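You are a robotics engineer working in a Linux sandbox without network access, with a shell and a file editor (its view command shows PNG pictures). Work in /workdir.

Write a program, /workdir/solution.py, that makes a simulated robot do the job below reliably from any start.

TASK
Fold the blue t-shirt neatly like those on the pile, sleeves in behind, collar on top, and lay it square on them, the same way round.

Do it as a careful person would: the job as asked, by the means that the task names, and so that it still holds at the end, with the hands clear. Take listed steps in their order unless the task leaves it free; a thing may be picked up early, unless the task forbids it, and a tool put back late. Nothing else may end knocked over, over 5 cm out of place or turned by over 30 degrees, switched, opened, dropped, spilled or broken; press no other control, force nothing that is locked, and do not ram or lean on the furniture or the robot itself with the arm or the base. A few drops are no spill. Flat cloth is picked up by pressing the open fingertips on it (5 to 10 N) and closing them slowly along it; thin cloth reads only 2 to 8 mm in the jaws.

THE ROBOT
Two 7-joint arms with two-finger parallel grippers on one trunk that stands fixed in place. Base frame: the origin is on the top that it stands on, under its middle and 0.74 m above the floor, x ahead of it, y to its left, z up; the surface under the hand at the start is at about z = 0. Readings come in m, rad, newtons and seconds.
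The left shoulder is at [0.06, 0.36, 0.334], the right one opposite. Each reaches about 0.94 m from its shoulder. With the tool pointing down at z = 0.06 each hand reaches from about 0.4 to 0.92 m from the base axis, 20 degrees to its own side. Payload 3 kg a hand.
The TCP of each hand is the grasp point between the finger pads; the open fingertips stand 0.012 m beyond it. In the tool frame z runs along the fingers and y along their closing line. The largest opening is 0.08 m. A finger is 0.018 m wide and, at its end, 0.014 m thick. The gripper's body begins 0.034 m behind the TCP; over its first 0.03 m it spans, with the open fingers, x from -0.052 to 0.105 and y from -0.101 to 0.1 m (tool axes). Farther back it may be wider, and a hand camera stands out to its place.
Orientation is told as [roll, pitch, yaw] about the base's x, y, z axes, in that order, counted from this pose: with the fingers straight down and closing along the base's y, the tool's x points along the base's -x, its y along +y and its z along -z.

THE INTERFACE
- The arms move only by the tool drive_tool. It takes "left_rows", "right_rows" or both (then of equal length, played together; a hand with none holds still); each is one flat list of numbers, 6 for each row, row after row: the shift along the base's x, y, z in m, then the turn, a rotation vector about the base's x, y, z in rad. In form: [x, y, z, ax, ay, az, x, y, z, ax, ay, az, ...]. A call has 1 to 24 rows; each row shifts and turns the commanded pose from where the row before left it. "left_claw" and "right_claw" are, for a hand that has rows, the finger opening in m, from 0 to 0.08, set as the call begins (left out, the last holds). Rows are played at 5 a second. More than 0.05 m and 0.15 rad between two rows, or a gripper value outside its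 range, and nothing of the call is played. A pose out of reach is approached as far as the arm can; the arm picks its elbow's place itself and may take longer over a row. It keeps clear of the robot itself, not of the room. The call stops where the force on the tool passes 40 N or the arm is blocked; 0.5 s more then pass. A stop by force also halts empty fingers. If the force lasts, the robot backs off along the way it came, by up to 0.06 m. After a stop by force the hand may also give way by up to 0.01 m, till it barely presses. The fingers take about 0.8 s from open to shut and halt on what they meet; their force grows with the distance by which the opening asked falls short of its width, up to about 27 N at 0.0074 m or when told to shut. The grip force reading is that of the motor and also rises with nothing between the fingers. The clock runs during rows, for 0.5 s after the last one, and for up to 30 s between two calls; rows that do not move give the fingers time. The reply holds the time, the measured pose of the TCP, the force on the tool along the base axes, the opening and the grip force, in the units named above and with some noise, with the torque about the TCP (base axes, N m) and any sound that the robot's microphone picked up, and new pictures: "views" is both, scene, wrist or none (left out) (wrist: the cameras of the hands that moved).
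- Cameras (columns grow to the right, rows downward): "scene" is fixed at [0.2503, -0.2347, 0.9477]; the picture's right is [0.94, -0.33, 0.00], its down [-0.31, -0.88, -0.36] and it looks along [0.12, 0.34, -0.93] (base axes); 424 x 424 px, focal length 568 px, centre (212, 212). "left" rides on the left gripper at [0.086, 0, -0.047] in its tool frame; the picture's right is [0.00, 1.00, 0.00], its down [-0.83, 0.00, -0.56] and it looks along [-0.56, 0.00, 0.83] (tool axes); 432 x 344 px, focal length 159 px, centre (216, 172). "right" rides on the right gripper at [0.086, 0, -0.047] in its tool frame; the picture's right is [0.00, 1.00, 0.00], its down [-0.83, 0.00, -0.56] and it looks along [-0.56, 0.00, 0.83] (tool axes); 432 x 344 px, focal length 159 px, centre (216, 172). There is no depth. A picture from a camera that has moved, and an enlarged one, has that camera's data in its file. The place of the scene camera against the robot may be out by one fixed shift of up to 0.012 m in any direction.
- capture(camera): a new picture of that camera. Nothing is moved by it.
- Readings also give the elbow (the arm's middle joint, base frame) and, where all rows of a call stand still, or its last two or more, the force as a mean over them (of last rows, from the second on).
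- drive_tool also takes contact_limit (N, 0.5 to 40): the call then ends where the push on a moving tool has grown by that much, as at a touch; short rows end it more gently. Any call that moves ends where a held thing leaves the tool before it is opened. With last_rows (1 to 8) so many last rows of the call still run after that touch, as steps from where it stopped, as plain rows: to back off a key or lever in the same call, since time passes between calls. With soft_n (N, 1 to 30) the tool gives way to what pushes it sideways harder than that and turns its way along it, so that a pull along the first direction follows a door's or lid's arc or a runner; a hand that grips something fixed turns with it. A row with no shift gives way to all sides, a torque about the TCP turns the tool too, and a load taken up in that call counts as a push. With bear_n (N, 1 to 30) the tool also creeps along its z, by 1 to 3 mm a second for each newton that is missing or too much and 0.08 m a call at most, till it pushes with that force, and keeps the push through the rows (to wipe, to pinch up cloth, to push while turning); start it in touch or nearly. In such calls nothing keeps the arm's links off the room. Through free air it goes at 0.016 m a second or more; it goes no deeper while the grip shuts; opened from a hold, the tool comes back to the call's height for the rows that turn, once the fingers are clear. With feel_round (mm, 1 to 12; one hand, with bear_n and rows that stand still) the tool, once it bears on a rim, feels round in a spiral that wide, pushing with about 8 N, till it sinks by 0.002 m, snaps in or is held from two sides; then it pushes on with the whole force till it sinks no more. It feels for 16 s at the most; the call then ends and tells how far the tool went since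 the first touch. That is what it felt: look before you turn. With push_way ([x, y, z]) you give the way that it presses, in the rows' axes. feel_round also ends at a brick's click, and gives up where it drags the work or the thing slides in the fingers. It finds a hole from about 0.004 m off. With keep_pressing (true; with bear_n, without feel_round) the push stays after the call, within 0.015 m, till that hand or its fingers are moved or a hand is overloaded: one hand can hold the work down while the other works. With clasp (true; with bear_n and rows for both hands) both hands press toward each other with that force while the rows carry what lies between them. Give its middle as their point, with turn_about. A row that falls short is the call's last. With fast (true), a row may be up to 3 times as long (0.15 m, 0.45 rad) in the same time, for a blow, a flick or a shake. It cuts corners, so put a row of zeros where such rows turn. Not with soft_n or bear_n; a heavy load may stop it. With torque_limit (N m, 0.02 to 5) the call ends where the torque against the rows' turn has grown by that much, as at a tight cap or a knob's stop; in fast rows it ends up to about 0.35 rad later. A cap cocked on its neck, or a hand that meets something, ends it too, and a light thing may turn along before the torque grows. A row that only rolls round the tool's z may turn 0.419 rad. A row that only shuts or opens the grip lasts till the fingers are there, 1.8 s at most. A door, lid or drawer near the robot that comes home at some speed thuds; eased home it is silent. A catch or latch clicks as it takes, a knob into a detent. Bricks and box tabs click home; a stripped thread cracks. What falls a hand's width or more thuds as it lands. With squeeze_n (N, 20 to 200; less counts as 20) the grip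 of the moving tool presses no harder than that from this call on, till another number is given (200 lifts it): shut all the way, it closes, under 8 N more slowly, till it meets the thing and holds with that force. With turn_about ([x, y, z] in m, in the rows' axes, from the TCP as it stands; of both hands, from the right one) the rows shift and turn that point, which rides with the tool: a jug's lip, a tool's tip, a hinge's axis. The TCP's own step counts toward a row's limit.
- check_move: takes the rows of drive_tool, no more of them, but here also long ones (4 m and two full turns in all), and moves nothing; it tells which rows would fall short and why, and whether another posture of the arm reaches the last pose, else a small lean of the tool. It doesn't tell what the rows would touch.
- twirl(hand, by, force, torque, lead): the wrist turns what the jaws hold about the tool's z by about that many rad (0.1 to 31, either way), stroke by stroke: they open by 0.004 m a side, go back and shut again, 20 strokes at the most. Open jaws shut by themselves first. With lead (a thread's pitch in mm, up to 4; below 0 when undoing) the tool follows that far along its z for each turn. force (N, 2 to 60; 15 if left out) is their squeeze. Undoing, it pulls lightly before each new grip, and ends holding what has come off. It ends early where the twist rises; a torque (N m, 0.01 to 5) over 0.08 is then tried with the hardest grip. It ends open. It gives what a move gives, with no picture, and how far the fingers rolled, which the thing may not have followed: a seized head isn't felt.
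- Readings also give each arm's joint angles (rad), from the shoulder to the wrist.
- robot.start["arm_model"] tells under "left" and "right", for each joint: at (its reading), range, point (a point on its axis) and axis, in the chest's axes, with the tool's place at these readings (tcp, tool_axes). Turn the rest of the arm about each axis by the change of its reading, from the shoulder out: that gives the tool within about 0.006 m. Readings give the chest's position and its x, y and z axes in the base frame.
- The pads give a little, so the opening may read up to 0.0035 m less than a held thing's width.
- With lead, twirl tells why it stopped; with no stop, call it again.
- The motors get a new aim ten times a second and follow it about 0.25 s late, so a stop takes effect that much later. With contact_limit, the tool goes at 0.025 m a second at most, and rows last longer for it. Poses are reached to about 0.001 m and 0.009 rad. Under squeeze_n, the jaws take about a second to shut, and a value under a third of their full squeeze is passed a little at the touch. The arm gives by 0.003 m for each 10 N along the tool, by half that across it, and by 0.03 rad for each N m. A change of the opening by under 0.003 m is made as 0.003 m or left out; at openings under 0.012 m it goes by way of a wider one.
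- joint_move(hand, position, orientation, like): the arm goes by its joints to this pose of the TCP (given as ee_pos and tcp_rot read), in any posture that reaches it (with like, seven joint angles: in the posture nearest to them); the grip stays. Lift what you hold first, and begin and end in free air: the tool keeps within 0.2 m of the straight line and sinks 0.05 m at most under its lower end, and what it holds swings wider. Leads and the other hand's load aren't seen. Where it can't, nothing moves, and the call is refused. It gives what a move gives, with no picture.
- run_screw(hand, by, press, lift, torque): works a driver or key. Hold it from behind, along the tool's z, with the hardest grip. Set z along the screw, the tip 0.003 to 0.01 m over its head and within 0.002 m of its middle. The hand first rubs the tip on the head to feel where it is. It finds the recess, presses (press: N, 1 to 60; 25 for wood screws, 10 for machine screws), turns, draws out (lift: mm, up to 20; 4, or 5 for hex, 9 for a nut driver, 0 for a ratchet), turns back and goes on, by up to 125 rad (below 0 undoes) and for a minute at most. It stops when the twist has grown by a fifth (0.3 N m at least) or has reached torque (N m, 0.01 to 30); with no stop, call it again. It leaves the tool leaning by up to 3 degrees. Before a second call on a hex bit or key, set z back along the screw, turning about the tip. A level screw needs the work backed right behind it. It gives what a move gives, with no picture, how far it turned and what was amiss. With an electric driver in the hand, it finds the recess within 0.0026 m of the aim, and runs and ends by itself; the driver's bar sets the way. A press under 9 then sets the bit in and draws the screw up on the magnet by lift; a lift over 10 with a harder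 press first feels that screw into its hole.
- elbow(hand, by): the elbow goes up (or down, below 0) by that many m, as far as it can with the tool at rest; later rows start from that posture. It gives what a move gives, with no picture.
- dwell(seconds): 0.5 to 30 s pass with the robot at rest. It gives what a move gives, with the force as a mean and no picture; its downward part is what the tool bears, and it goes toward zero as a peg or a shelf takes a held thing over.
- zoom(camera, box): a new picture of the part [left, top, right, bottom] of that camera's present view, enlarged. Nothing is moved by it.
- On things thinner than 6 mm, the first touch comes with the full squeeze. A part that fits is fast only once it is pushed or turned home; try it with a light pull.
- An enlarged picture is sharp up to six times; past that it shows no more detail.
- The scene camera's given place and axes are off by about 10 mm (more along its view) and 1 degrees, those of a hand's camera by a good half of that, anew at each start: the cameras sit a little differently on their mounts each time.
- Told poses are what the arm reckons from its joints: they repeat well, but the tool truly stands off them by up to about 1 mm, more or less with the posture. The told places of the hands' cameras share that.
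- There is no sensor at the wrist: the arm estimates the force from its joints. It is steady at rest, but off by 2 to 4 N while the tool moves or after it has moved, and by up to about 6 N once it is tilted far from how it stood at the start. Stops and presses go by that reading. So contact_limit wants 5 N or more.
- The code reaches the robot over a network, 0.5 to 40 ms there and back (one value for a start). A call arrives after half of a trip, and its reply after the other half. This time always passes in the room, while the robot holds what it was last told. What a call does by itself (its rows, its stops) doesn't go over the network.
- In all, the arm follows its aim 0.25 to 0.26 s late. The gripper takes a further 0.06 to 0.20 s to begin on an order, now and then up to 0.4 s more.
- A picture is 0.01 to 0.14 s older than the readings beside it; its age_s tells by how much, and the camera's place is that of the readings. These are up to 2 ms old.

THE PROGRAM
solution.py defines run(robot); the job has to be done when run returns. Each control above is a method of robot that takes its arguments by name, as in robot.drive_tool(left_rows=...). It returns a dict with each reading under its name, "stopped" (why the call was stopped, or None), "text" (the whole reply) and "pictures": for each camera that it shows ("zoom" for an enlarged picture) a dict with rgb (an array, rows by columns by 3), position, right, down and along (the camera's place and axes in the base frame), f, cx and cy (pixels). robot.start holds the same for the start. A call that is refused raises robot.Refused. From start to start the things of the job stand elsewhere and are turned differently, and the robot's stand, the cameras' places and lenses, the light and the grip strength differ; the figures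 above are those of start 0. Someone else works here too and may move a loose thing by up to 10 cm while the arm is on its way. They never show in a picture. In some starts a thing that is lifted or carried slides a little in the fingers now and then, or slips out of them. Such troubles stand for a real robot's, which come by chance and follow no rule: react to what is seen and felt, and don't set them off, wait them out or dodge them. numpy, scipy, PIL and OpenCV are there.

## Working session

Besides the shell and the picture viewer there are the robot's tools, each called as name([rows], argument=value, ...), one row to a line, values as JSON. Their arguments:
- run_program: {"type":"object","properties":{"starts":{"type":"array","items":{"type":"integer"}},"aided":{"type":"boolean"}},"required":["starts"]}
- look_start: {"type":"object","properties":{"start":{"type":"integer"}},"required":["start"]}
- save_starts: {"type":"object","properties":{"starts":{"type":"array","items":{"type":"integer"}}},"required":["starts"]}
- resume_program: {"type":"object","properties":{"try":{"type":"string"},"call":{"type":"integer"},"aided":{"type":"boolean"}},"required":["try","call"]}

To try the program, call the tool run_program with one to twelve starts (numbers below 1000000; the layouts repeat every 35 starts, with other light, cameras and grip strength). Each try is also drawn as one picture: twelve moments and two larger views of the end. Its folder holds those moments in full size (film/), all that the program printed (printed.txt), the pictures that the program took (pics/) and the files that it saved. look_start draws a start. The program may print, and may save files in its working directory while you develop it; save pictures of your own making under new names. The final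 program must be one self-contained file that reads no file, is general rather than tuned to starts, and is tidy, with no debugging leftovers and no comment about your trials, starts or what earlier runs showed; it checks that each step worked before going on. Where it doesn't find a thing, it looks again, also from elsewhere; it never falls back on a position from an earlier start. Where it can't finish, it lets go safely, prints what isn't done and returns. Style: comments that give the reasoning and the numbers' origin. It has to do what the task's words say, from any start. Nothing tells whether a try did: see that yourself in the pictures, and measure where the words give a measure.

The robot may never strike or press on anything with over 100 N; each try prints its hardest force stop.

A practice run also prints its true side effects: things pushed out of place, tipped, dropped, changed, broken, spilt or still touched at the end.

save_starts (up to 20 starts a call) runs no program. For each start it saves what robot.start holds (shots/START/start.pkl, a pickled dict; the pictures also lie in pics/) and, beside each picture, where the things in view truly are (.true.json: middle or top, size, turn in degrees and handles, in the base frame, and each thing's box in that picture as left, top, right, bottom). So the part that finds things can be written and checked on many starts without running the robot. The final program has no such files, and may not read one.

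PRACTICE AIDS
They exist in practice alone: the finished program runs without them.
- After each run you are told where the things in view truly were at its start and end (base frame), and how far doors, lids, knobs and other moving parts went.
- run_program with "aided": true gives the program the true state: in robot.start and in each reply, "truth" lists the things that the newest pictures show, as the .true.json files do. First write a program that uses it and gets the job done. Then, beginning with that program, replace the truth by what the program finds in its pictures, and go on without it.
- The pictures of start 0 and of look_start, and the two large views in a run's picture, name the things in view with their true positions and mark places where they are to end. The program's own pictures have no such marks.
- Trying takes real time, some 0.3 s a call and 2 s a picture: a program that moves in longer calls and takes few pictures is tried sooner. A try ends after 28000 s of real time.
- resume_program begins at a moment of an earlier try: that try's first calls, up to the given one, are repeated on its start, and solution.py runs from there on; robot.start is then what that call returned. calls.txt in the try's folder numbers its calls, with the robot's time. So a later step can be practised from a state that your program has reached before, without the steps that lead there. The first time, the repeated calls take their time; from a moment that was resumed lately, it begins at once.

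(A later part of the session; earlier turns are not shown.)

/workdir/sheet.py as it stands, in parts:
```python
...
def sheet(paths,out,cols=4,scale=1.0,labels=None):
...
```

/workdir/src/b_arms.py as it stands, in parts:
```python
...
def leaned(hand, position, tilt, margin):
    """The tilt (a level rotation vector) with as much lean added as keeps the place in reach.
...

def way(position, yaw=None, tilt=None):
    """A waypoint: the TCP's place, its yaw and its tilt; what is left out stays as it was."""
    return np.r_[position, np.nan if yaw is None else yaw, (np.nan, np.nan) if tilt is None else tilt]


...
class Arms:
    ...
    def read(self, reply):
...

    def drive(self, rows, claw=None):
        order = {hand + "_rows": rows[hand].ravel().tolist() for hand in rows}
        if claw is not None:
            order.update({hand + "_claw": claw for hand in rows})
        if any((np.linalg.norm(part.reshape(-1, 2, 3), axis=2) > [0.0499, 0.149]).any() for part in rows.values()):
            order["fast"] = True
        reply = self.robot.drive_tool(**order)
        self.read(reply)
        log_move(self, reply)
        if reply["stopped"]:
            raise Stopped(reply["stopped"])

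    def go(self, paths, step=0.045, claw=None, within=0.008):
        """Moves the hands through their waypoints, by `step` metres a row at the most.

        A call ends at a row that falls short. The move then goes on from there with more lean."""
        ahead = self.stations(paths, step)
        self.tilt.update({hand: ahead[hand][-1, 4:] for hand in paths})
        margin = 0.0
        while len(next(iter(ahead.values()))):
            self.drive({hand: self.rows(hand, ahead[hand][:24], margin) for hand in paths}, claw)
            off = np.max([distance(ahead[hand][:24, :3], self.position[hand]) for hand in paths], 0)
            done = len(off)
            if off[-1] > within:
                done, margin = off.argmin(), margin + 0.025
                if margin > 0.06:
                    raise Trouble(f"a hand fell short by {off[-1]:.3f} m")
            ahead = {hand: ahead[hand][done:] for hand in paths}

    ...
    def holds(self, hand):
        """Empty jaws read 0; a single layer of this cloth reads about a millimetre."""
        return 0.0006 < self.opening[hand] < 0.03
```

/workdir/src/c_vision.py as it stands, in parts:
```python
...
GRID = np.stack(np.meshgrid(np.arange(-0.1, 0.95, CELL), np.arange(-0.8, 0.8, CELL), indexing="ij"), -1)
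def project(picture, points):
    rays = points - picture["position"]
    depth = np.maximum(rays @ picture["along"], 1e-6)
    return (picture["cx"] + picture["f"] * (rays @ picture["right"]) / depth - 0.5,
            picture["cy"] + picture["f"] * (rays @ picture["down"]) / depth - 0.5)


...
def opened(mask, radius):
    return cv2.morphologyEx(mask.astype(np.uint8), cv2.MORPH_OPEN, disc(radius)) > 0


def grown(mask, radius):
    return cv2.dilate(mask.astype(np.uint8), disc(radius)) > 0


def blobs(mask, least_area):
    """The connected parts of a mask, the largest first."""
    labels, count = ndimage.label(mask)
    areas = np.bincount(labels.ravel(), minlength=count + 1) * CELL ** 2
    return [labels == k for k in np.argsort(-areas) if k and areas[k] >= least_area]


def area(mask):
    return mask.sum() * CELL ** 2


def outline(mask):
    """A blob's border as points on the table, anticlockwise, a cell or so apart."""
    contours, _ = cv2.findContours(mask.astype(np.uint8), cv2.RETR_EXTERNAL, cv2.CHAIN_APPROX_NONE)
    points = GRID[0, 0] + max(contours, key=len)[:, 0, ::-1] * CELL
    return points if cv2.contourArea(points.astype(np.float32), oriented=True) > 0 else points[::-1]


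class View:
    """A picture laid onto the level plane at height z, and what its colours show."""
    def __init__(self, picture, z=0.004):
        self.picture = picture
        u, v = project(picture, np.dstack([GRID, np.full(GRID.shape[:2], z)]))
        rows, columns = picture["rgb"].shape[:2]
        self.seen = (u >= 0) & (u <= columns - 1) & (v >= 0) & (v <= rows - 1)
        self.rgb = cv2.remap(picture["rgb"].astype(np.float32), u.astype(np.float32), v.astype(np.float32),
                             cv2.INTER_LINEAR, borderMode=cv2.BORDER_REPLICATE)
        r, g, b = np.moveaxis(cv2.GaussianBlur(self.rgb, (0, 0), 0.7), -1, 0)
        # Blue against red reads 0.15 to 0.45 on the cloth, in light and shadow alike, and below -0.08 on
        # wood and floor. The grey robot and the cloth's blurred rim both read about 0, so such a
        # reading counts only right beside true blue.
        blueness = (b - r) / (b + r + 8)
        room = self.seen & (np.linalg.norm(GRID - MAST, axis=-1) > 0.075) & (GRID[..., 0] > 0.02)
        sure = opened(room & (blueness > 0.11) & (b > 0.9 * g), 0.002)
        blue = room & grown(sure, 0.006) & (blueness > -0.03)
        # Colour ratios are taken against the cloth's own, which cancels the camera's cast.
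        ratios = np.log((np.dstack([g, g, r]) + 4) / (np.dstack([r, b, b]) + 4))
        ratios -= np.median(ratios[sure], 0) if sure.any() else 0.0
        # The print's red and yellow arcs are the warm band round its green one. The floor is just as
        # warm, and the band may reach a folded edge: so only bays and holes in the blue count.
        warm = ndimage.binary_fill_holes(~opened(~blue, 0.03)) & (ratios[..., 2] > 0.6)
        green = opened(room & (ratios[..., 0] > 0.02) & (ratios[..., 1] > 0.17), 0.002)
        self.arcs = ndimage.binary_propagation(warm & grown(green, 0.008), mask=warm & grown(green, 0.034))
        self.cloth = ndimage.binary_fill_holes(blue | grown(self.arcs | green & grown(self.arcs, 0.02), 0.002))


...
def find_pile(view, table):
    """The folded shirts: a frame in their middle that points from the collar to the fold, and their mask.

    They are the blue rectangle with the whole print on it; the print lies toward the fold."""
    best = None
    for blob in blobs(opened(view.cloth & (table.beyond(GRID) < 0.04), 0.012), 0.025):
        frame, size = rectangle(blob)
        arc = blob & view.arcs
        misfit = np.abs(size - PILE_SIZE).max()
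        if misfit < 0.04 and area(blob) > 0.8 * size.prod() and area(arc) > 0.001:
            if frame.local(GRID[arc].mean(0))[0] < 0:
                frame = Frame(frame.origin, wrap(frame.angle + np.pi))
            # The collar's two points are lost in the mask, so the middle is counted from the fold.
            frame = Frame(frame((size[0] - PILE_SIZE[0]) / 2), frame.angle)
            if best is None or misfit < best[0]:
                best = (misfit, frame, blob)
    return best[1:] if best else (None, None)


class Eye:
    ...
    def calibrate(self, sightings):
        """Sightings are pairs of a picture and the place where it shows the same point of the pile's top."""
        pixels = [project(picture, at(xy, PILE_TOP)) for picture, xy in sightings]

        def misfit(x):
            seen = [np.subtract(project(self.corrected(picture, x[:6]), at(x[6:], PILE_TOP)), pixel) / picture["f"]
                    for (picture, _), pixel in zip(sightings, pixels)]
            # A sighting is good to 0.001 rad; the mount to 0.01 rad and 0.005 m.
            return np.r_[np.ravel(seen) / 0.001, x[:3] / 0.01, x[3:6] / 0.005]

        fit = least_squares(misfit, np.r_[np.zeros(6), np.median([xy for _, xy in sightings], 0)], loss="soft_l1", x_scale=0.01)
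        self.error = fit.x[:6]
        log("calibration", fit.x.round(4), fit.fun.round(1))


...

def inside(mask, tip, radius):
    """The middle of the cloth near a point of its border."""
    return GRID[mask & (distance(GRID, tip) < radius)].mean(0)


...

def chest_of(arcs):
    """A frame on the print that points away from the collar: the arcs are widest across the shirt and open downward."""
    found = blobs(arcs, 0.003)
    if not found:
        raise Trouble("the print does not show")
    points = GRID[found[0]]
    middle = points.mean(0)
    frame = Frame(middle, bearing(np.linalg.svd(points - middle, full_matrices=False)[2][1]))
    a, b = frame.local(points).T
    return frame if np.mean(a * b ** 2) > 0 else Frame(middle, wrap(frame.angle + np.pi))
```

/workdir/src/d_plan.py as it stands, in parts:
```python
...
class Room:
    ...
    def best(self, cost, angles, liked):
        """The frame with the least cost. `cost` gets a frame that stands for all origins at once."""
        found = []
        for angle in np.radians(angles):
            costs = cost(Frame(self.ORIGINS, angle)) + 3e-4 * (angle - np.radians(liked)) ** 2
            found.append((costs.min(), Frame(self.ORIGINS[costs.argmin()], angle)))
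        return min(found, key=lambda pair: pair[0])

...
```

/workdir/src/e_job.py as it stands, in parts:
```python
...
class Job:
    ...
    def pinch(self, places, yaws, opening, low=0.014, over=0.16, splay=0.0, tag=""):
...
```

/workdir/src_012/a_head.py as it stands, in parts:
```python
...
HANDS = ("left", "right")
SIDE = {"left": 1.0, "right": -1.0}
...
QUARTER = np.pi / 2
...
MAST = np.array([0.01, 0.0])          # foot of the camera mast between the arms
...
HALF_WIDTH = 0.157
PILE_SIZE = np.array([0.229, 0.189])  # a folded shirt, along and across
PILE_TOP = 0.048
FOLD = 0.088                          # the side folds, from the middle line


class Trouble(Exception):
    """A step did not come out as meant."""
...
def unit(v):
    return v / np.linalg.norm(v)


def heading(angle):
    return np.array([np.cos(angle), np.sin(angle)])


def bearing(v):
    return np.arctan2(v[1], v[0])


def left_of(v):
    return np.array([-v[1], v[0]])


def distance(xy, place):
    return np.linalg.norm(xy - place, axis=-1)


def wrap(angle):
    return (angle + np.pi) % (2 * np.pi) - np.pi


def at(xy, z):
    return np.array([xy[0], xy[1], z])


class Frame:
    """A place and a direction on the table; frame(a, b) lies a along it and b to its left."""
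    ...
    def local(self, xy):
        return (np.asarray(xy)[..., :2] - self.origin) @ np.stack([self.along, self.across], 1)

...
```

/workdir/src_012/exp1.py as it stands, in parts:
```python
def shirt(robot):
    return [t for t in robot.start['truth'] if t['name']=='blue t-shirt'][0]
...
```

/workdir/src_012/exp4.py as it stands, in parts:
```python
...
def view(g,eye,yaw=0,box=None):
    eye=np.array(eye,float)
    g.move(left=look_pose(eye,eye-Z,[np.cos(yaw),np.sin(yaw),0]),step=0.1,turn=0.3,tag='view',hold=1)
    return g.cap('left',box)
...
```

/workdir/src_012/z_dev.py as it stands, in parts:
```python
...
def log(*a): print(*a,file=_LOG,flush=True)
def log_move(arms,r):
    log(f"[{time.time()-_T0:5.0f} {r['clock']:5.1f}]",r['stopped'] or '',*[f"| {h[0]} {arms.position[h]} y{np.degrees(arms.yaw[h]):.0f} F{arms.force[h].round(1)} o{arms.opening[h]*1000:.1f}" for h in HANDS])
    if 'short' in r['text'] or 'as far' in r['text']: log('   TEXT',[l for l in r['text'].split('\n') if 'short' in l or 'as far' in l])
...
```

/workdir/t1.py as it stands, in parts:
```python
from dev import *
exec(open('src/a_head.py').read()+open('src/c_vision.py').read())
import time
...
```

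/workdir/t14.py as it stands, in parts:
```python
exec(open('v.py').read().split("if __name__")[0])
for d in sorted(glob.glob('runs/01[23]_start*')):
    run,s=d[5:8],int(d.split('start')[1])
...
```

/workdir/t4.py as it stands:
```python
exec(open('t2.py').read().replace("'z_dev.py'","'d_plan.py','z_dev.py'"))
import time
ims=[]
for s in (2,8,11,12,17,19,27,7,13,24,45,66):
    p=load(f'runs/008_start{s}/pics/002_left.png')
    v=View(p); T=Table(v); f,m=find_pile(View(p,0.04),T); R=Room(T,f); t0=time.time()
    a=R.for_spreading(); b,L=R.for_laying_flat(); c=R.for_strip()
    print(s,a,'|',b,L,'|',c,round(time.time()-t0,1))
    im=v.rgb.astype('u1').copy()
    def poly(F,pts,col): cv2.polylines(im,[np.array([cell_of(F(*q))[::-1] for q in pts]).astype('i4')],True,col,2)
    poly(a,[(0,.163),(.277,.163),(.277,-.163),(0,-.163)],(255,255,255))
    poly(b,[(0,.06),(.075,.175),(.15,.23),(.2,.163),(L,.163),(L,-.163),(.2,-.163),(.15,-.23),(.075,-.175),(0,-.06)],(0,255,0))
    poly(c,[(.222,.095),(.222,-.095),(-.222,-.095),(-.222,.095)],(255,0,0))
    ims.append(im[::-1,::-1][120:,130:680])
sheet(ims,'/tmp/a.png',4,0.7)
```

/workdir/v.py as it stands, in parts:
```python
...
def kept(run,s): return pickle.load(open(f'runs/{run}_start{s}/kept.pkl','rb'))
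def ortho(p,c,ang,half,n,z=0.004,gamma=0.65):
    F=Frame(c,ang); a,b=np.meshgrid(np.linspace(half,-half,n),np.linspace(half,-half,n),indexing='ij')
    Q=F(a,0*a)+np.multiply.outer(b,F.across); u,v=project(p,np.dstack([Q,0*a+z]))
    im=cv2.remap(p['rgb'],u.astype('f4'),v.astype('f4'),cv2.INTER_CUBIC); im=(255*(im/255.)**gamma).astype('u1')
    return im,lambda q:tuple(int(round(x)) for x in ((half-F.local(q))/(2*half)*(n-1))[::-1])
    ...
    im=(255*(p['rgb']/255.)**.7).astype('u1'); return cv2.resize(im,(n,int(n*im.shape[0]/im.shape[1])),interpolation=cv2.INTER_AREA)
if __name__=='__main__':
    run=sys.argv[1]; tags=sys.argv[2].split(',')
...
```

View /tmp/a.png

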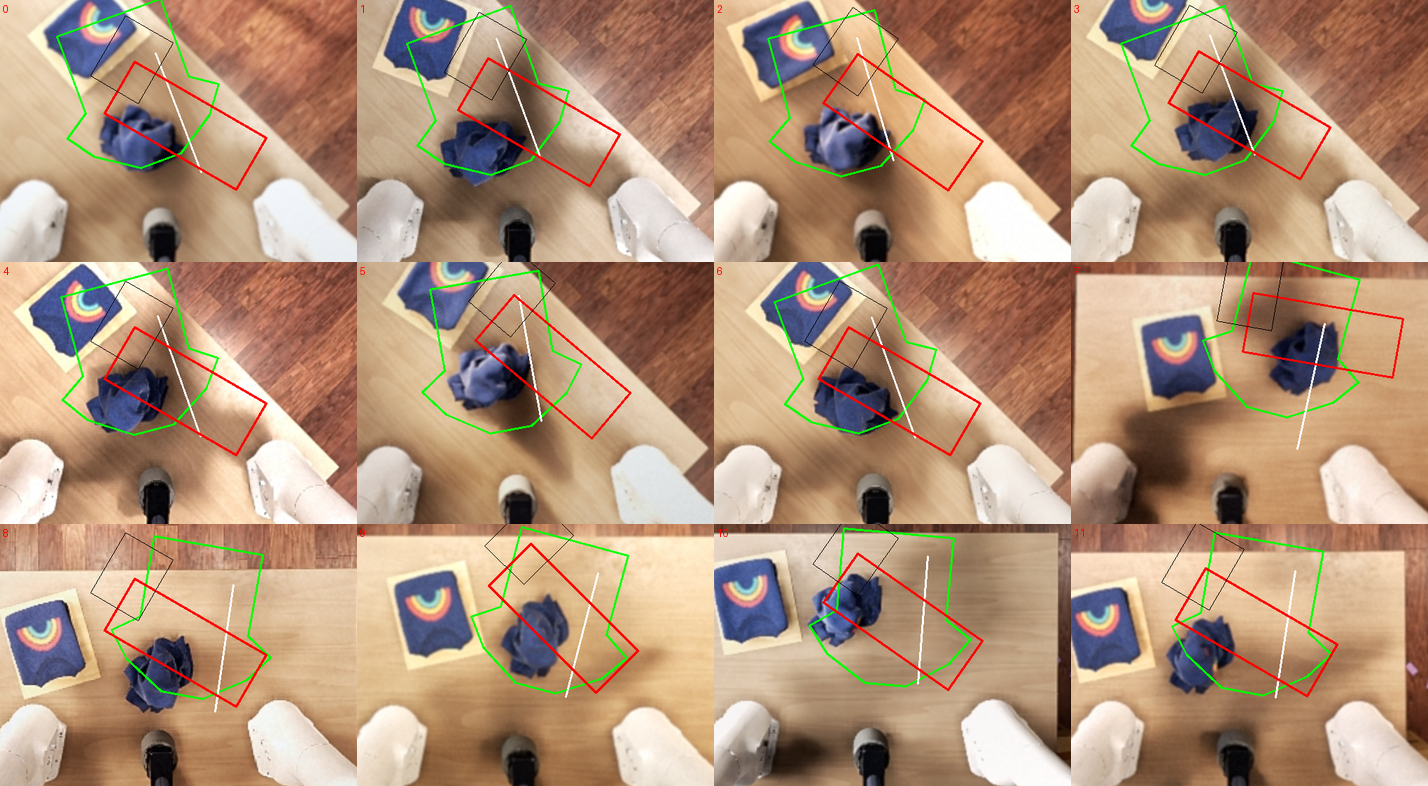

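```bash
cd /workdir; sed -n 8,60p runs/013_start133/log.txt | cut -c1-190; cat > t15.py <<'E'
import glob,re,numpy as np
for f in sorted(glob.glob('runs/013_start*/log.txt')):
    rows=[]
    for l in open(f):
        m=re.findall(r'\| [lr] \[([^\]]*)\] y\S+ F\[([^\]]*)\] o(\S+)',l)
        if len(m)==2: rows.append([(np.array(a.split(),float),np.array(b.split(),float),float(c)) for a,b,c in m]+[l.split(']')[1].split('|')[0].strip()[:6]])
    out=[]
    for i in range(2,len(rows)-1):
        for h in(0,1):
            if rows[i-1][h][2]>20 and rows[i][h][2]<rows[i-1][h][2]-3 and rows[i][h][0][2]<.025:
                out.append(f"{'LR'[h]} z{rows[i-1][h][0][2]*1000:.0f} F{rows[i-1][h][1][2]-rows[i-2][h][1][2]:.0f}>{rows[i][h][1][2]-rows[i-2][h][1][2]:.0f} o{rows[i][h][2]}>{rows[i+1][h][2]}{rows[i][2]}{rows[i-1][2]}")
    print(f.split('start')[1][:3],' | '.join(out))
E
python3 t15.py
```

```text
pile (0.386, 0.407) at -24 deg (0.375, 0.410) at -26 deg [0.215 0.188] table 0.5680000000000003 0.0
[   38  13.9]  | l [0.39  0.079 0.448] y-40 F[-2.3 -1.  -0.5] o79.9 | r [ 0.419 -0.45   0.38 ] y29 F[ 1.3 -0.3  0. ] o79.9
spread (0.280, 0.000) at 0 deg {'left': array([0.277, 0.21 ]), 'right': array([0.438, 0.054])} [np.float64(0.2999186483153939), np.float64(0.2320125392628519)]
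[   93  17.2]  | l [0.278 0.21  0.07 ] y5 F[-1.3  0.7 -1. ] o48.0 | r [0.438 0.054 0.07 ] y136 F[ 0.6 -0.4  0.6] o48.0
[  177  18.6]  | l [0.278 0.209 0.053] y5 F[-1.  -1.1 -0.2] o48.0 | r [0.438 0.054 0.037] y136 F[ 0.1 -1.   2.1] o48.0
   TEXT ["left hand out of reach, approached as far as the arm can: row 1 (row 1: the arm would meet the robot's body; short by 0.017 m and 0.105 rad)"]
[  188  19.4]  | l [0.278 0.209 0.053] y5 F[-1.  -1.1 -0.1] o48.0 | r [0.437 0.054 0.037] y136 F[ 0.1 -1.1  1.5] o48.0
   TEXT ["left hand out of reach, approached as far as the arm can: row 1 (row 1: the arm would meet the robot's body; short by 0.016 m and 0.035 rad)"]
[  213  21.1]  | l [0.278 0.21  0.017] y4 F[ 1.  -1.1  5.6] o47.9 | r [0.438 0.054 0.015] y136 F[ 1.8 -0.9  3.1] o48.0
[  249  22.2]  | l [0.277 0.21  0.017] y4 F[ 1.  -3.9  8.7] o3.6 | r [0.438 0.054 0.016] y136 F[ 1.4 -0.9  2.9] o3.6
[  338  25.0]  | l [0.26  0.179 0.218] y4 F[-0.6  0.3 -2.9] o3.4 | r [0.439 0.005 0.22 ] y136 F[ 1.2  0.3 -2. ] o3.6
[  477  29.9]  | l [0.526 0.219 0.03 ] y-90 F[-1.6 -1.9  2.7] o3.2 | r [ 0.525 -0.218  0.031] y90 F[-0.6  4.1  0.4] o3.5
[  514  31.1]  | l [0.526 0.22  0.03 ] y-90 F[-1.8  0.8  1.7] o35.1 | r [ 0.525 -0.219  0.029] y90 F[0.8 0.9 0.9] o34.4
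[  528  32.4]  | l [0.541 0.22  0.22 ] y-90 F[-0.3 -0.5 -1.6] o35.1 | r [ 0.54 -0.22  0.22] y90 F[ 0.9 -0.5 -0.3] o34.4
[  539  34.0]  | l [ 0.467 -0.046  0.448] y-45 F[-1.   1.4  1.5] o79.9 | r [ 0.42 -0.45  0.38] y29 F[ 2.1  0.4 -1.3] o79.9
hem (0.289, 0.001) at 7 deg 0.3083504499753487 flat (0.170, -0.030) at -10 deg
[  546  37.5]  | l [0.277 0.141 0.07 ] y7 F[-3.1 -0.6 -0.3] o35.8 | r [ 0.312 -0.136  0.07 ] y7 F[ 0.9 -0.4  1.8] o36.5
[  569  39.2]  | l [0.277 0.14  0.015] y7 F[-1.2  1.2  4. ] o35.6 | r [ 0.311 -0.138  0.015] y7 F[ 0.9 -2.2  5.2] o36.4
[  594  40.9]  | l [0.277 0.14  0.015] y7 F[-1.  -1.7  1.4] o3.4 | r [ 0.311 -0.137  0.015] y7 F[0.3 0.2 3.8] o3.4
[  630  42.5]  | l [0.356 0.15  0.199] y7 F[-0.8 -2.5 -3. ] o3.4 | r [ 0.39  -0.128  0.2  ] y7 F[ 1.6 -0.2 -0.5] o3.4
[  729  48.0]  | l [0.518 0.049 0.09 ] y-10 F[-1.7 -1.2  0.8] o3.4 | r [ 0.471 -0.223  0.09 ] y-10 F[0.  0.1 0.6] o3.4
[  746  49.7]  | l [0.583 0.038 0.029] y-10 F[-1.2  0.3 -0.4] o3.4 | r [ 0.535 -0.234  0.031] y-10 F[ 0.7 -1.7  1.7] o3.4
[  765  51.7]  | l [0.583 0.038 0.029] y-10 F[-1.   0.7 -0.3] o30.2 | r [ 0.535 -0.235  0.03 ] y-10 F[ 0.8 -2.1  3.3] o30.2
[  777  53.1]  | l [0.618 0.032 0.22 ] y-10 F[-0.3 -0.9 -1. ] o30.2 | r [ 0.57  -0.24   0.221] y-10 F[ 0.  -2.7  2.2] o30.2
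[  786  54.8]  | l [ 0.405 -0.119  0.448] y-54 F[-1.1 -0.3 -0.3] o79.8 | r [ 0.419 -0.451  0.379] y29 F[ 1.2 -0.4  0.7] o79.9
[  790  57.5]  | l [0.451 0.299 0.4  ] y-57 F[-2.6  1.7 -2. ] o79.8 | r [ 0.42  -0.451  0.379] y29 F[ 2.5 -0.4  1.3] o79.9
[  793  60.7]  | l [0.451 0.299 0.4  ] y-58 F[-1.8  0.6 -1.7] o79.8 | r [ 0.207 -0.108  0.07 ] y-10 F[ 1.3 -0.8  1.4] o30.2
[  804  62.8]  | l [0.451 0.299 0.4  ] y-58 F[-1.8  0.5 -1.6] o79.8 | r [ 0.206 -0.108  0.015] y-10 F[ 2.8 -0.8  5.5] o30.2
[  846  68.3]  | l [0.451 0.299 0.4  ] y-58 F[-1.7  0.7 -1.8] o79.8 | r [ 0.206 -0.108  0.015] y-10 F[ 2.6 -0.5  6.1] o4.1
[  857  69.5]  | l [0.451 0.298 0.4  ] y-58 F[-1.9  0.7 -1.7] o79.8 | r [ 0.156 -0.118  0.044] y-7 F[ 3.8 -1.9 -0.1] o4.1
[  877  72.0]  | l [ 0.449 -0.116  0.373] y-51 F[-1.3 -0.5 -1.1] o79.8 | r [ 0.156 -0.118  0.044] y-7 F[ 1.9 -1.7  0. ] o4.1
hem (0.538, -0.191) at -18 deg chest (0.299, -0.038) at -12 deg top -0.101 span 0.371 strip (0.350, -0.050) at 65 deg
[  904  75.3]  | l [ 0.52  -0.185  0.069] y-190 F[-0.6  0.3  0.4] o29.7 | r [ 0.156 -0.118  0.044] y-7 F[ 2.  -1.4  0. ] o4.1
[  918  76.9]  | l [ 0.522 -0.185  0.015] y-190 F[-0.9 -1.4  2.2] o29.7 | r [ 0.156 -0.118  0.044] y-7 F[ 1.9 -1.3 -0.1] o4.1
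[  956  82.4]  | l [ 0.522 -0.185  0.015] y-190 F[-0.9 -1.3  2. ] o0.0 | r [ 0.156 -0.118  0.044] y-7 F[ 1.9 -1.4 -0.3] o4.1
TROUBLE a pinch caught no cloth
107 
109 L z17 F7>8 o3.9>3.7 | R z15 F1>2 o3.6>3.6 | L z15 F6>6 o4.1>3.7 | R z15 F1>2 o4.1>4.1 | R z15 F4>5 o3.9>3.9 | L z17 F6>8 o3.4>3.2 | L z18 F7>7 o8.1>7.7 | R z19 F6>5 o6.8>6.5
110 L z16 F7>8 o4.0>4.0 | R z15 F2>1 o3.4>3.4 | L z16 F5>5 o3.1>3.1 | R z15 F2>3 o2.8>2.8 | R z15 F3>3 o4.3>4.3 | L z18 F7>8 o4.0>4.0 | L z19 F9>9 o6.8>6.5 | R z19 F2>1 o5.9>5.6
112 L z17 F4>4 o4.2>4.2 | R z15 F-0>1 o3.5>3.5 | L z15 F2>3 o3.4>3.4 | R z15 F3>3 o4.0>4.0 | R z15 F5>5 o3.8>3.8
117 L z16 F5>8 o5.2>4.8 | R z15 F4>3 o3.7>3.7 | L z15 F5>4 o4.1>4.1 | R z15 F-1>0 o4.1>4.1 | R z15 F1>1 o3.3>3.3 | L z17 F6>6 o3.0>2.6 | L z19 F6>6 o4.4>4.4 | R z18 F5>5 o7.8>7.0
118 
120 
124 L z16 F7>6 o4.2>4.2 | R z15 F3>3 o3.6>3.6 | L z15 F6>5 o3.2>3.2 | R z15 F0>1 o5.3>5.0 | R z15 F4>8 o4.0>3.6 | L z17 F9>8 o2.3>2.3 | L z19 F4>4 o7.1>7.1 | R z20 F8>7 o7.1>6.9
132 L z16 F10>8 o3.2>3.2 | R z15 F4>3 o3.8>3.5 | L z15 F4>3 o2.4>2.4 | R z15 F2>3 o4.1>3.8 | R z15 F10>7 o4.1>3.8 | L z15 F4>4 o3.0>3.0 | L z18 F7>6 o6.5>6.5 | R z19 F6>6 o5.1>5.1
133 L z17 F6>9 o3.6>3.4 | R z15 F2>1 o3.6>3.6 | L z15 F4>2 o3.4>3.4 | R z15 F3>2 o3.4>3.4 | R z15 F4>5 o4.1>4.1
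135 L z17 F8>6 o4.6>4.6 | R z15 F2>3 o3.5>3.5 | L z15 F4>4 o3.8>3.8 | R z15 F3>3 o3.5>3.5 | R z15 F1>1 o4.1>4.1 | L z16 F3>4 o3.8>3.5 | L z19 F9>8 o6.1>5.8 | R z18 F6>5 o6.4>6.4
138 L z16 F5>7 o4.1>4.1 | R z15 F3>3 o3.5>3.5 | L z15 F7>4 o2.9>2.9 | R z15 F4>3 o3.2>3.2 | R z15 F2>4 o3.8>3.8 | L z17 F5>6 o2.6>2.6 | L z19 F5>6 o7.0>7.0 | R z19 F7>7 o5.2>5.2
```

```bash
cd /workdir; for s in 109 110 117 124 132 135 138; do echo $s $(grep "chest" runs/013_start$s/log.txt | sed 's/.*top/top/'); grep -A9 "chest" runs/013_start$s/log.txt | sed -n '5,7p' | cut -c1-150; done; python3 v.py 013 3hangl,3hangr,3laidl,3laidr 135,132,124,117 350 4
```

```text
109 top -0.098 span 0.343 strip (0.370, -0.080) at 55 deg
[  861  83.2]  | l [ 0.565 -0.136  0.146] y-184 F[ 0.6  1.2 -1.6] o3.2 | r [ 0.217 -0.114  0.15 ] y-6 F[ 1.1  0.5 -0.5] o3.9
[  881  85.5]  | l [0.555 0.036 0.379] y-125 F[ 0.8  0.6 -1.7] o3.2 | r [ 0.338 -0.253  0.38 ] y55 F[-0.2  1.3 -0.4] o3.9
[  917  89.6]  | l [0.557 0.033 0.036] y-125 F[-0.8  0.2 -1.2] o3.2 | r [ 0.351 -0.261  0.035] y55 F[1.4 1.3 2.1] o3.9
110 top -0.098 span 0.328 strip (0.370, -0.090) at 55 deg
[  831  79.7]  | l [ 0.552 -0.142  0.146] y-187 F[1.  0.8 0.4] o4.0 | r [ 0.221 -0.104  0.151] y-4 F[-0.9 -0.4 -0.8] o4.3
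[  851  81.8]  | l [0.554 0.025 0.38 ] y-125 F[ 0.1 -0.9 -0.1] o4.0 | r [ 0.338 -0.263  0.38 ] y55 F[-0.6  1.7 -0.4] o4.3
[  889  85.8]  | l [0.556 0.024 0.035] y-125 F[-0.7 -0.7  0. ] o4.0 | r [ 0.35  -0.271  0.035] y55 F[-2.1  2.1  1.9] o4.3
117 top -0.103 span 0.335 strip (0.320, -0.050) at 60 deg
[  860  78.9]  | l [0.538 0.107 0.148] y-159 F[ 0.   2.3 -0.9] o2.6 | r [ 0.22  -0.017  0.15 ] y20 F[-1.4  0.7  0.6] o3.3
[  879  81.0]  | l [0.494 0.08  0.38 ] y-120 F[-1.3  1.7 -0.3] o2.2 | r [ 0.303 -0.224  0.38 ] y60 F[-0.8 -0.1 -0.6] o3.3
[  922  85.9]  | l [0.497 0.08  0.057] y-120 F[ 0.4  2.7 -2.7] o2.2 | r [ 0.316 -0.232  0.034] y61 F[-1.7  1.5  0.5] o3.3
124 top -0.098 span 0.33 strip (0.350, -0.100) at 50 deg
[  922  86.0]  | l [ 0.538 -0.001  0.147] y-173 F[0.1 0.1 2.2] o2.3 | r [ 0.204 -0.041  0.15 ] y9 F[-1.4  1.1  1.5] o3.6
[  952  88.4]  | l [ 0.544 -0.002  0.38 ] y-130 F[ 1.3 -1.3  0.6] o2.1 | r [ 0.302 -0.269  0.38 ] y50 F[-0.9  0.4  2.1] o3.6
[  991  92.7]  | l [ 0.546 -0.004  0.036] y-130 F[2.4 1.6 2.6] o2.1 | r [ 0.315 -0.279  0.035] y50 F[-2.1  1.6  3. ] o3.6
132 top -0.096 span 0.375 strip (0.290, -0.080) at 60 deg
[ 1010  84.3]  | l [0.504 0.005 0.047] y-160 F[ 0.5  0.5 -2.9] o3.0 | r [ 0.15  -0.127  0.059] y23 F[-3.   1.2  1.7] o3.8
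   TEXT ['right hand out of reach, approached as far as the arm can: row 1 (row 1: joint 1, 4 at its end (1 is at the shoulder); short by 0.011 m and 
[ 1031  86.6]  | l [0.517 0.035 0.15 ] y-160 F[-0.3  0.4 -1.1] o3.0 | r [ 0.161 -0.096  0.15 ] y23 F[-1.5  1.5  2. ] o3.8
135 top -0.103 span 0.369 strip (0.370, -0.110) at 50 deg
[ 1028  86.9]  | l [ 0.587 -0.158  0.149] y-188 F[-0.9  1.2  0.6] o3.5 | r [ 0.215 -0.109  0.149] y-5 F[-2.  -0.1  0.2] o4.1
[ 1049  89.3]  | l [ 0.563 -0.011  0.38 ] y-130 F[-1.3 -0.2  0.6] o3.5 | r [ 0.311 -0.291  0.38 ] y50 F[-2.5  0.1 -0.3] o3.8
[ 1098  94.7]  | l [ 0.566 -0.014  0.035] y-130 F[ 0.6  0.8 -1.2] o3.5 | r [ 0.324 -0.302  0.036] y50 F[-2.8  0.8  0. ] o3.8
138 top -0.097 span 0.332 strip (0.370, -0.080) at 55 deg
[  942  79.6]  | l [ 0.56  -0.143  0.147] y-189 F[-0.9 -0.5 -0.3] o2.6 | r [ 0.227 -0.089  0.149] y-6 F[-0.4 -0.6 -0.4] o3.8
[  963  81.9]  | l [0.555 0.035 0.38 ] y-125 F[ 0.2 -2.1 -0.6] o2.6 | r [ 0.338 -0.253  0.38 ] y55 F[-2.   1.  -0.3] o3.8
[ 1003  85.9]  | l [0.557 0.034 0.036] y-125 F[-0.7  0.2  1.2] o2.6 | r [ 0.35  -0.261  0.035] y55 F[-0.3  0.4  0.9] o3.8
```

View /tmp/a.png

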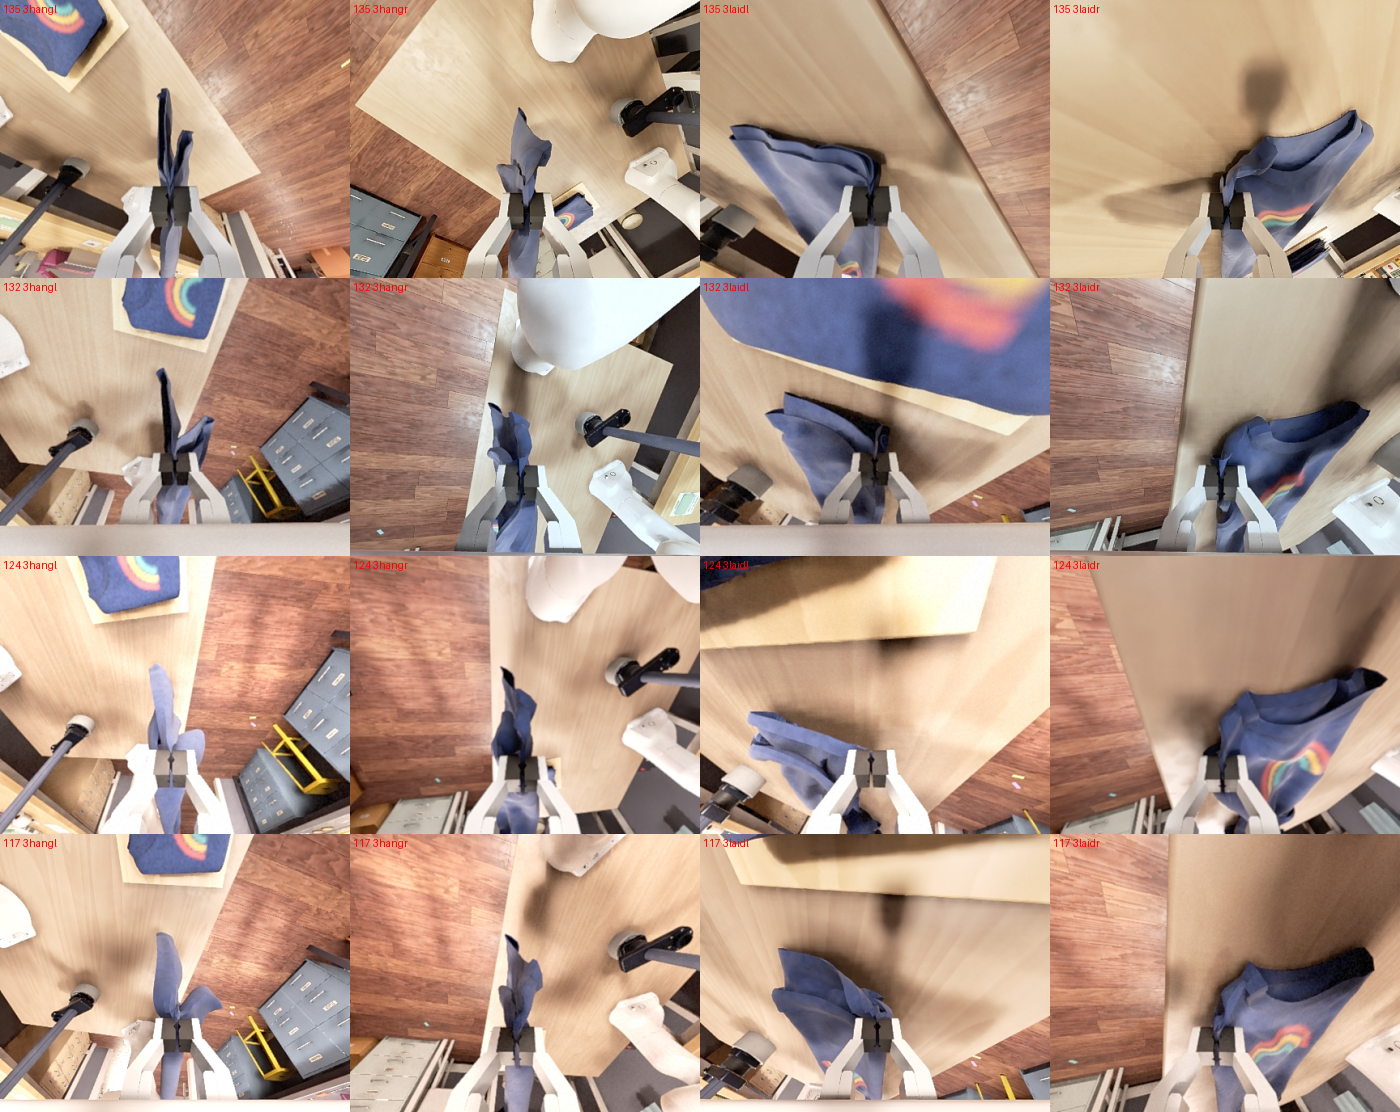

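```bash
cd /workdir; cp -r src src_013
python3 - <<'E'
import re
# ---- head
s=open('src/a_head.py').read()
s=s.replace('''FOLD = 0.088                          # the side folds, from the middle line
''','''FOLD = 0.083                          # the side folds, from the middle line; they open by 0.01 m when it hangs
HALF_COLLAR = 0.0535                  # the collar's two points, from the middle line
''')
open('src/a_head.py','w').write(s)
# ---- arms
s=open('src/b_arms.py').read()
s=s.replace('''def way(position''','''def level_jaws(hand, place, yaw, tilt):
    """The tilt for a pinch. What lean the reach asks for is made about the closing line, so that both fingers touch."""
    lean = leaned(hand, at(place, 0.014), tilt, 0.005) - tilt
    closing = left_of(heading(yaw))
    if abs(lean @ closing) > 0.3 * np.linalg.norm(lean):
        return tilt + closing * np.clip(lean @ lean / (lean @ closing), -0.45, 0.45)
    return tilt


def way(position''')
s=s.replace('''    def drive(self, rows, claw=None):
        order = {hand + "_rows": rows[hand].ravel().tolist() for hand in rows}
''','''    def drive(self, rows, claw=None, **order):
        order.update({hand + "_rows": rows[hand].ravel().tolist() for hand in rows})
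''')
s=s.replace("        log_move(self, reply)\n","        log_move(self, reply)  # dev\n")
s=s.replace("def go(self, paths, step=0.045, claw=None, within=0.008):","def go(self, paths, step=0.045, claw=None, within=0.008, **order):")
s=s.replace("margin) for hand in paths}, claw)","margin) for hand in paths}, claw, **order)")
s=s.replace('''        return 0.0006 < self.opening[hand] < 0.03
''','''        return 0.0006 < self.opening[hand] < 0.015

    def span(self):
        """The level line from the right hand to the left one."""
        return (self.position["left"] - self.position["right"])[:2]
''')
open('src/b_arms.py','w').write(s)
# ---- vision
s=open('src/c_vision.py').read()
s=s.replace('''        self.cloth = ndimage''','''        self.bare = self.seen & (blueness < -0.05)
        self.cloth = ndimage''')
s=s.replace("a frame in their middle that points from the collar to the fold, and their mask.","a frame in their middle that points from the collar to the fold, or None.")
s=s.replace("best = (misfit, frame, blob)\n    return best[1:] if best else (None, None)","best = (misfit, frame)\n    return best and best[1]")
s=s.replace('''        log("calibration", fit.x.round(4), fit.fun.round(1))\n''','''        log("calibration", fit.x.round(4))  # dev\n''')
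s=s[:s.index("def inside(mask")]+'''def chest_of(arcs):
    """A frame on the print that points away from the collar: the arcs are widest across the shirt and open downward."""
    found = blobs(arcs, 0.0035)     # the whole print covers 0.005 m2
    if not found:
        return None
    points = GRID[found[0]]
    middle = points.mean(0)
    frame = Frame(middle, bearing(np.linalg.svd(points - middle, full_matrices=False)[2][1]))
    a, b = frame.local(points).T
    return frame if np.mean(a * b ** 2) > 0 else Frame(middle, wrap(frame.angle + np.pi))


class Shirt:
    """The shirt as one view shows it, and the places on it that the steps need."""

    def __init__(self, view, mask):
        self.mask, self.arcs = mask, mask & view.arcs
        self.cells, self.border = GRID[mask], outline(mask)
        self.middle = self.cells.mean(0)
        self.chest = chest_of(self.arcs)

    def inside(self, tip, radius):
        """The middle of the cloth near a point of its border."""
        return self.cells[distance(self.cells, tip) < radius].mean(0)

    def far_tips(self):
        """The two corners at a heap's ends. Of corners about equally far apart, those with more room from the mast win."""
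        points = self.border
        outermost = points[(points @ heading(np.radians(np.arange(360)))).argmax(0)]
        votes = (distance(points[:, None], outermost[None]) < 0.006).sum(1)     # the degrees that the hull turns there
        near = distance(points[:, None], points[None]) < 0.012
        corners = points[(votes >= min(20, np.median(votes[votes > 0]) * 4)) & (votes == (near * votes).max(1))]
        room = distance(corners, MAST)
        merit = distance(corners[:, None], corners[None]) + 0.25 * (room[:, None] + room[None])
        ends = corners[list(np.unravel_index(merit.argmax(), merit.shape))]
        return dict(zip(HANDS, ends[np.argsort(-ends[:, 1])]))

    def corner(self, frame, end, side):
        """The corner at one end (+1, -1) of a frame and on one side of it."""
        a, b = (frame.local(self.border) * [end, side]).T
        return self.border[np.argmax(np.where(a > a.max() - 0.09, a + b, -np.inf))]

    def near_hem(self):
        """The corners of the hem where it faces the robot: a straight edge as long as the shirt is wide. Or None."""
        for angle in np.radians([0, 25, -25]):
            corners = {hand: self.corner(Frame(self.middle, angle), -1, SIDE[hand]) for hand in HANDS}
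            line = corners["left"] - corners["right"]
            edge = corners["right"] + np.linspace(0.1, 0.9, 17)[:, None] * line
            gaps = distance(edge[:, None], self.border[None]).min(1)
            if abs(np.linalg.norm(line) - 2 * HALF_WIDTH + 0.007) < 0.03 and gaps.max() < 0.025:
                return corners
        return None

    def is_laid_out(self):
        """Whether it lies face up at its full length, with the hem away from the robot."""
        if self.chest is None or not -1.0 < self.chest.angle < 1.9:
            return False
        a = self.chest.local(self.cells)[:, 0]
        return -0.15 < a.min() < -0.08 and a.max() > 0.24      # the print is 0.12 m below the collar

    def collar(self):
        """A frame at the top of the collar that points to the hem, counted from the collar's right point."""
        a, b = self.chest.local(self.border).T
        left, right = (self.border[np.argmin(np.where(np.abs(s * b - 0.055) < 0.045, a, np.inf))] for s in (1, -1))
        frame = Frame(right + HALF_COLLAR * unit(left - right), bearing(left - right) - QUARTER)
        if abs(distance(left, right) - 2 * HALF_COLLAR) < 0.025 and abs(wrap(frame.angle - self.chest.angle)) < 0.4:
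            return frame
        return Frame(self.chest(a.min()), self.chest.angle)

    def shoulder_point(self):
        """Where to pinch the shoulder on the right fold's line, and how far that is below the top of the collar."""
        collar = self.collar()
        a, b = collar.local(self.cells).T
        side = max(-FOLD, b[(a > 0.03) & (a < 0.07)].min() + 0.008)     # the edge, if it is folded there already
        down = a[np.abs(b - side) < 0.004].min() + 0.025
        return collar(down, side), down

    def hem_point(self, lying, flap):
        """A frame on the hem, `flap` from its right corner, pointing off the shirt."""
        right = self.corner(lying, 1, -1)
        a, b = (lying.local(self.border) - lying.local(right)).T
        edge = self.border[(np.abs(a) < 0.06) & (b > 0.03) & (np.abs(distance(self.border, right) - 0.076) < 0.012)]
        if not len(edge):
            raise Trouble("the hem does not show")
        along = unit(edge.mean(0) - right)
        return Frame(right + flap * along, bearing(along) - QUARTER)

    def strip(self):
        """With the sides folded in: a frame at the top of the collar along the middle line, and the two edges
        as seen from it, every 2 cm from the shoulders to the hem."""
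        frame = self.chest
        for _ in range(2):
            a, b = frame.local(self.cells).T
            along = np.arange(a.min() + 0.06, a.max() - 0.04, 0.02)
            edges = np.array([np.percentile(b[np.abs(a - k) < 0.01], [0, 100]) for k in along])
            slope, offset = np.polyfit(along[:13], edges[:13].mean(1), 1)
            frame = Frame(frame(a.min(), offset + slope * a.min()), frame.angle + slope)
        return frame, edges - (offset + slope * along)[:, None]

    def is_strip(self):
        """Whether the sides are folded in evenly, to no more than the pile's width, with the print in the middle."""
        frame, edges = self.strip()
        outward = edges * [-1, 1]
        return 0.062 < outward.min() and outward.max() < PILE_SIZE[1] / 2 + 0.006 and abs(frame.local(self.chest.origin)[1]) < 0.016


'''
open('src/c_vision.py','w').write(s)
E
cat > t16.py <<'E'
exec(open('v.py').read().split("if __name__")[0])
for d in sorted(glob.glob('runs/01[23]_start*')):
    run,s=d[5:8],int(d.split('start')[1])
    try: K=kept(run,s)
    except: continue
    if 'pile' not in K: continue
    P=Frame(*K['pile']); out=[]; S={}
    for t in('heap','s1','flat','strip'):
        if t not in K: continue
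        v=View(K[t]); cam=K[t]['position']; ab=cam[:2]+(GRID-cam[:2])*(1-PILE_TOP/cam[2])
        m=blobs(opened(v.cloth&(np.abs(P.local(GRID))>[.127,.107]).any(-1)&(np.abs(P.local(ab))>[.127,.107]).any(-1),.003),.01)[0]; sh=Shirt(v,m); S[t]=sh
        k='strip' if sh.is_laid_out() and sh.is_strip() else 'flat' if sh.is_laid_out() else 'hem' if sh.near_hem() else 'heap'
        out.append(k)
        if t=='flat' and k=='flat': q,dn=sh.shoulder_point(); out.append((sh.chest.local(q),round(float(dn),3),round(np.degrees(sh.collar().angle-sh.chest.angle))))
        if t=='strip' and sh.is_laid_out(): f,e=sh.strip(); out.append(((e*[-1,1]).min().round(3).item(),(e*[-1,1]).max().round(3).item(),f.local(sh.chest.origin)))
    mv=[]
    for t,n in(('heap','1'),('s1','2'),('flat','3'),('strip','4')):
        for h in 'lr':
            if n+'over'+h in K and t in S and (n!='3' or h=='r'):
                p=K[n+'over'+h]; v=View(p); pl=p['position']+p['along']*p['position'][2]/-p['along'][2]
                mv.append(round(1e4*area(v.bare&(distance(GRID,pl[:2])<.06)&~grown(~S[t].mask|S[t].arcs,.02)),1).item())
    print(s,str(out).replace('array',''),mv)
E
python3 t16.py
```

```text
100 ['heap', 'hem', 'flat', (([-0.088, -0.076]), 0.039, 1), 'strip', (0.082, 0.086, ([0.125, 0.001]))] [0.0, 0.0, 0.0, 0.0, 0.1, 0.0, 0.0]
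103 ['heap', 'hem', 'flat', (([-0.085, -0.072]), 0.041, 1), 'strip', (0.076, 0.09, ([0.126, 0.008]))] [0.0, 0.0, 0.0, 0.0, 0.0, 0.0, 0.0]
115 ['heap', 'hem', 'flat', (([-0.085, -0.069]), 0.037, 2), 'flat', (0.063, 0.105, ([ 0.135, -0.003]))] [0.0, 0.0, 0.0, 0.0, 0.0, 0.0, 0.0]
39 ['heap', 'hem', 'flat', (([-0.086, -0.077]), 0.043, 0), 'strip', (0.073, 0.086, ([0.124, 0.012]))] [0.0, 0.0, 0.0, 0.0, 0.0, 0.0, 0.0]
63 ['heap', 'hem', 'flat', (([-0.082, -0.081]), 0.043, 1), 'strip', (0.075, 0.088, ([0.126, 0.013]))] [0.0, 0.0, 0.0, 0.0, 0.0, 0.0, 0.0]
72 ['heap', 'hem', 'flat', (([-0.088, -0.068]), 0.036, -2), 'flat', (0.062, 0.132, ([0.113, 0.021]))] [0.0, 0.0, 0.0, 0.0, 0.0, 0.0, 0.1]
75 ['heap', 'hem', 'flat', (([-0.085, -0.078]), 0.04, 1), 'strip', (0.08, 0.089, ([0.122, 0.005]))] [0.0, 0.0, 0.0, 0.0, 0.0, 0.0, 0.0]
77 ['heap', 'heap'] [0.0, 0.0]
83 ['heap', 'hem', 'flat', (([-0.083, -0.075]), 0.041, 2)] [0.0, 0.0, 0.0, 0.0]
85 ['heap', 'hem', 'flat', (([-0.086, -0.07 ]), 0.035, 4), 'strip', (0.073, 0.088, ([0.123, 0.008]))] [0.0, 0.0, 0.0, 0.0, 0.0, 0.0, 0.0]
89 ['heap', 'hem', 'flat', (([-0.055, -0.083]), 0.074, 0), 'strip', (0.062, 0.085, ([0.124, 0.016]))] [0.0, 0.0, 0.0, 0.0, 0.0, 0.0, 0.0]
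97 ['heap', 'hem', 'flat', (([-0.09 , -0.075]), 0.039, -2), 'strip', (0.075, 0.088, ([0.119, 0.014]))] [0.0, 0.0, 0.0, 0.0, 0.0, 0.2, 0.0]
109 ['heap', 'hem', 'flat', (([-0.086, -0.062]), 0.036, 3), 'flat', (0.062, 0.088, ([0.127, 0.007]))] [0.0, 0.0, 0.0, 0.0, 0.0, 0.0, 0.0]
110 ['heap', 'hem', 'flat', (([-0.085, -0.075]), 0.037, 1), 'strip', (0.08, 0.091, ([0.126, 0.004]))] [0.0, 0.0, 0.0, 0.0, 0.0, 0.0, 0.0]
112 ['heap', 'hem', 'flat', (([-0.087, -0.074]), 0.038, -1)] [0.0, 0.0, 0.0, 0.0, 0.0]
117 ['heap', 'hem', 'flat', (([-0.087, -0.072]), 0.038, 1), 'strip', (0.075, 0.088, ([0.121, 0.007]))] [0.0, 0.0, 0.0, 0.0, 0.0, 0.0, 0.0]
124 ['heap', 'hem', 'flat', (([-0.085, -0.078]), 0.037, 1), 'flat', (0.053, 0.102, ([0.121, 0.019]))] [0.0, 0.2, 0.0, 0.0, 0.0, 0.4, 5.9]
132 ['heap', 'hem', 'flat', (([-0.084, -0.073]), 0.033, 2), 'strip', (0.075, 0.094, ([0.116, 0.003]))] [0.0, 0.0, 0.0, 0.0, 0.0, 0.0, 0.0]
133 ['heap', 'hem', 'flat', (([-0.086, -0.073]), 0.041, 1)] [0.0, 0.0, 0.0, 0.0, 0.0]
135 ['heap', 'hem', 'flat', (([-0.087, -0.077]), 0.039, 1), 'strip', (0.076, 0.09, ([ 0.121, -0.001]))] [0.0, 0.0, 0.0, 0.0, 0.0, 0.0, 0.0]
138 ['heap', 'hem', 'flat', (([-0.084, -0.071]), 0.038, 3), 'strip', (0.07, 0.088, ([0.124, 0.008]))] [0.0, 0.0, 0.0, 0.0, 0.0, 0.0, 0.0]
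```

```bash
cd /workdir; cat > t17.py <<'E'
exec(open('v.py').read().split("if __name__")[0])
ims=[];lab=[]
for rs in sys.argv[1:]:
    run,s=rs.split(':'); K=kept(run,s); P=Frame(*K['pile']); v=View(K['flat'])
    m=blobs(opened(v.cloth&(np.abs(P.local(GRID))>[.127,.107]).any(-1),.003),.01)[0]; sh=Shirt(v,m); c=sh.collar(); q,dn=sh.shoulder_point()
    im,px=ortho(K['flat'],sh.chest(-.04),sh.chest.angle,.16,340)
    cv2.polylines(im,[np.array([px(p) for p in sh.border])],True,(255,255,255),1)
    for p in(c(0),c(0,-HALF_COLLAR),c(.1),q): cv2.circle(im,px(p),3,(255,0,0),-1)
    cv2.line(im,px(sh.chest(-.15)),px(sh.chest(.1)),(0,255,0),1)
    ims.append(im); lab.append(s)
sheet(ims,'/tmp/a.png',4,1,lab)
E
python3 t17.py 012:100 012:75 013:109 013:124 013:132 013:135 012:89 013:138
```

```text
(no output)
```

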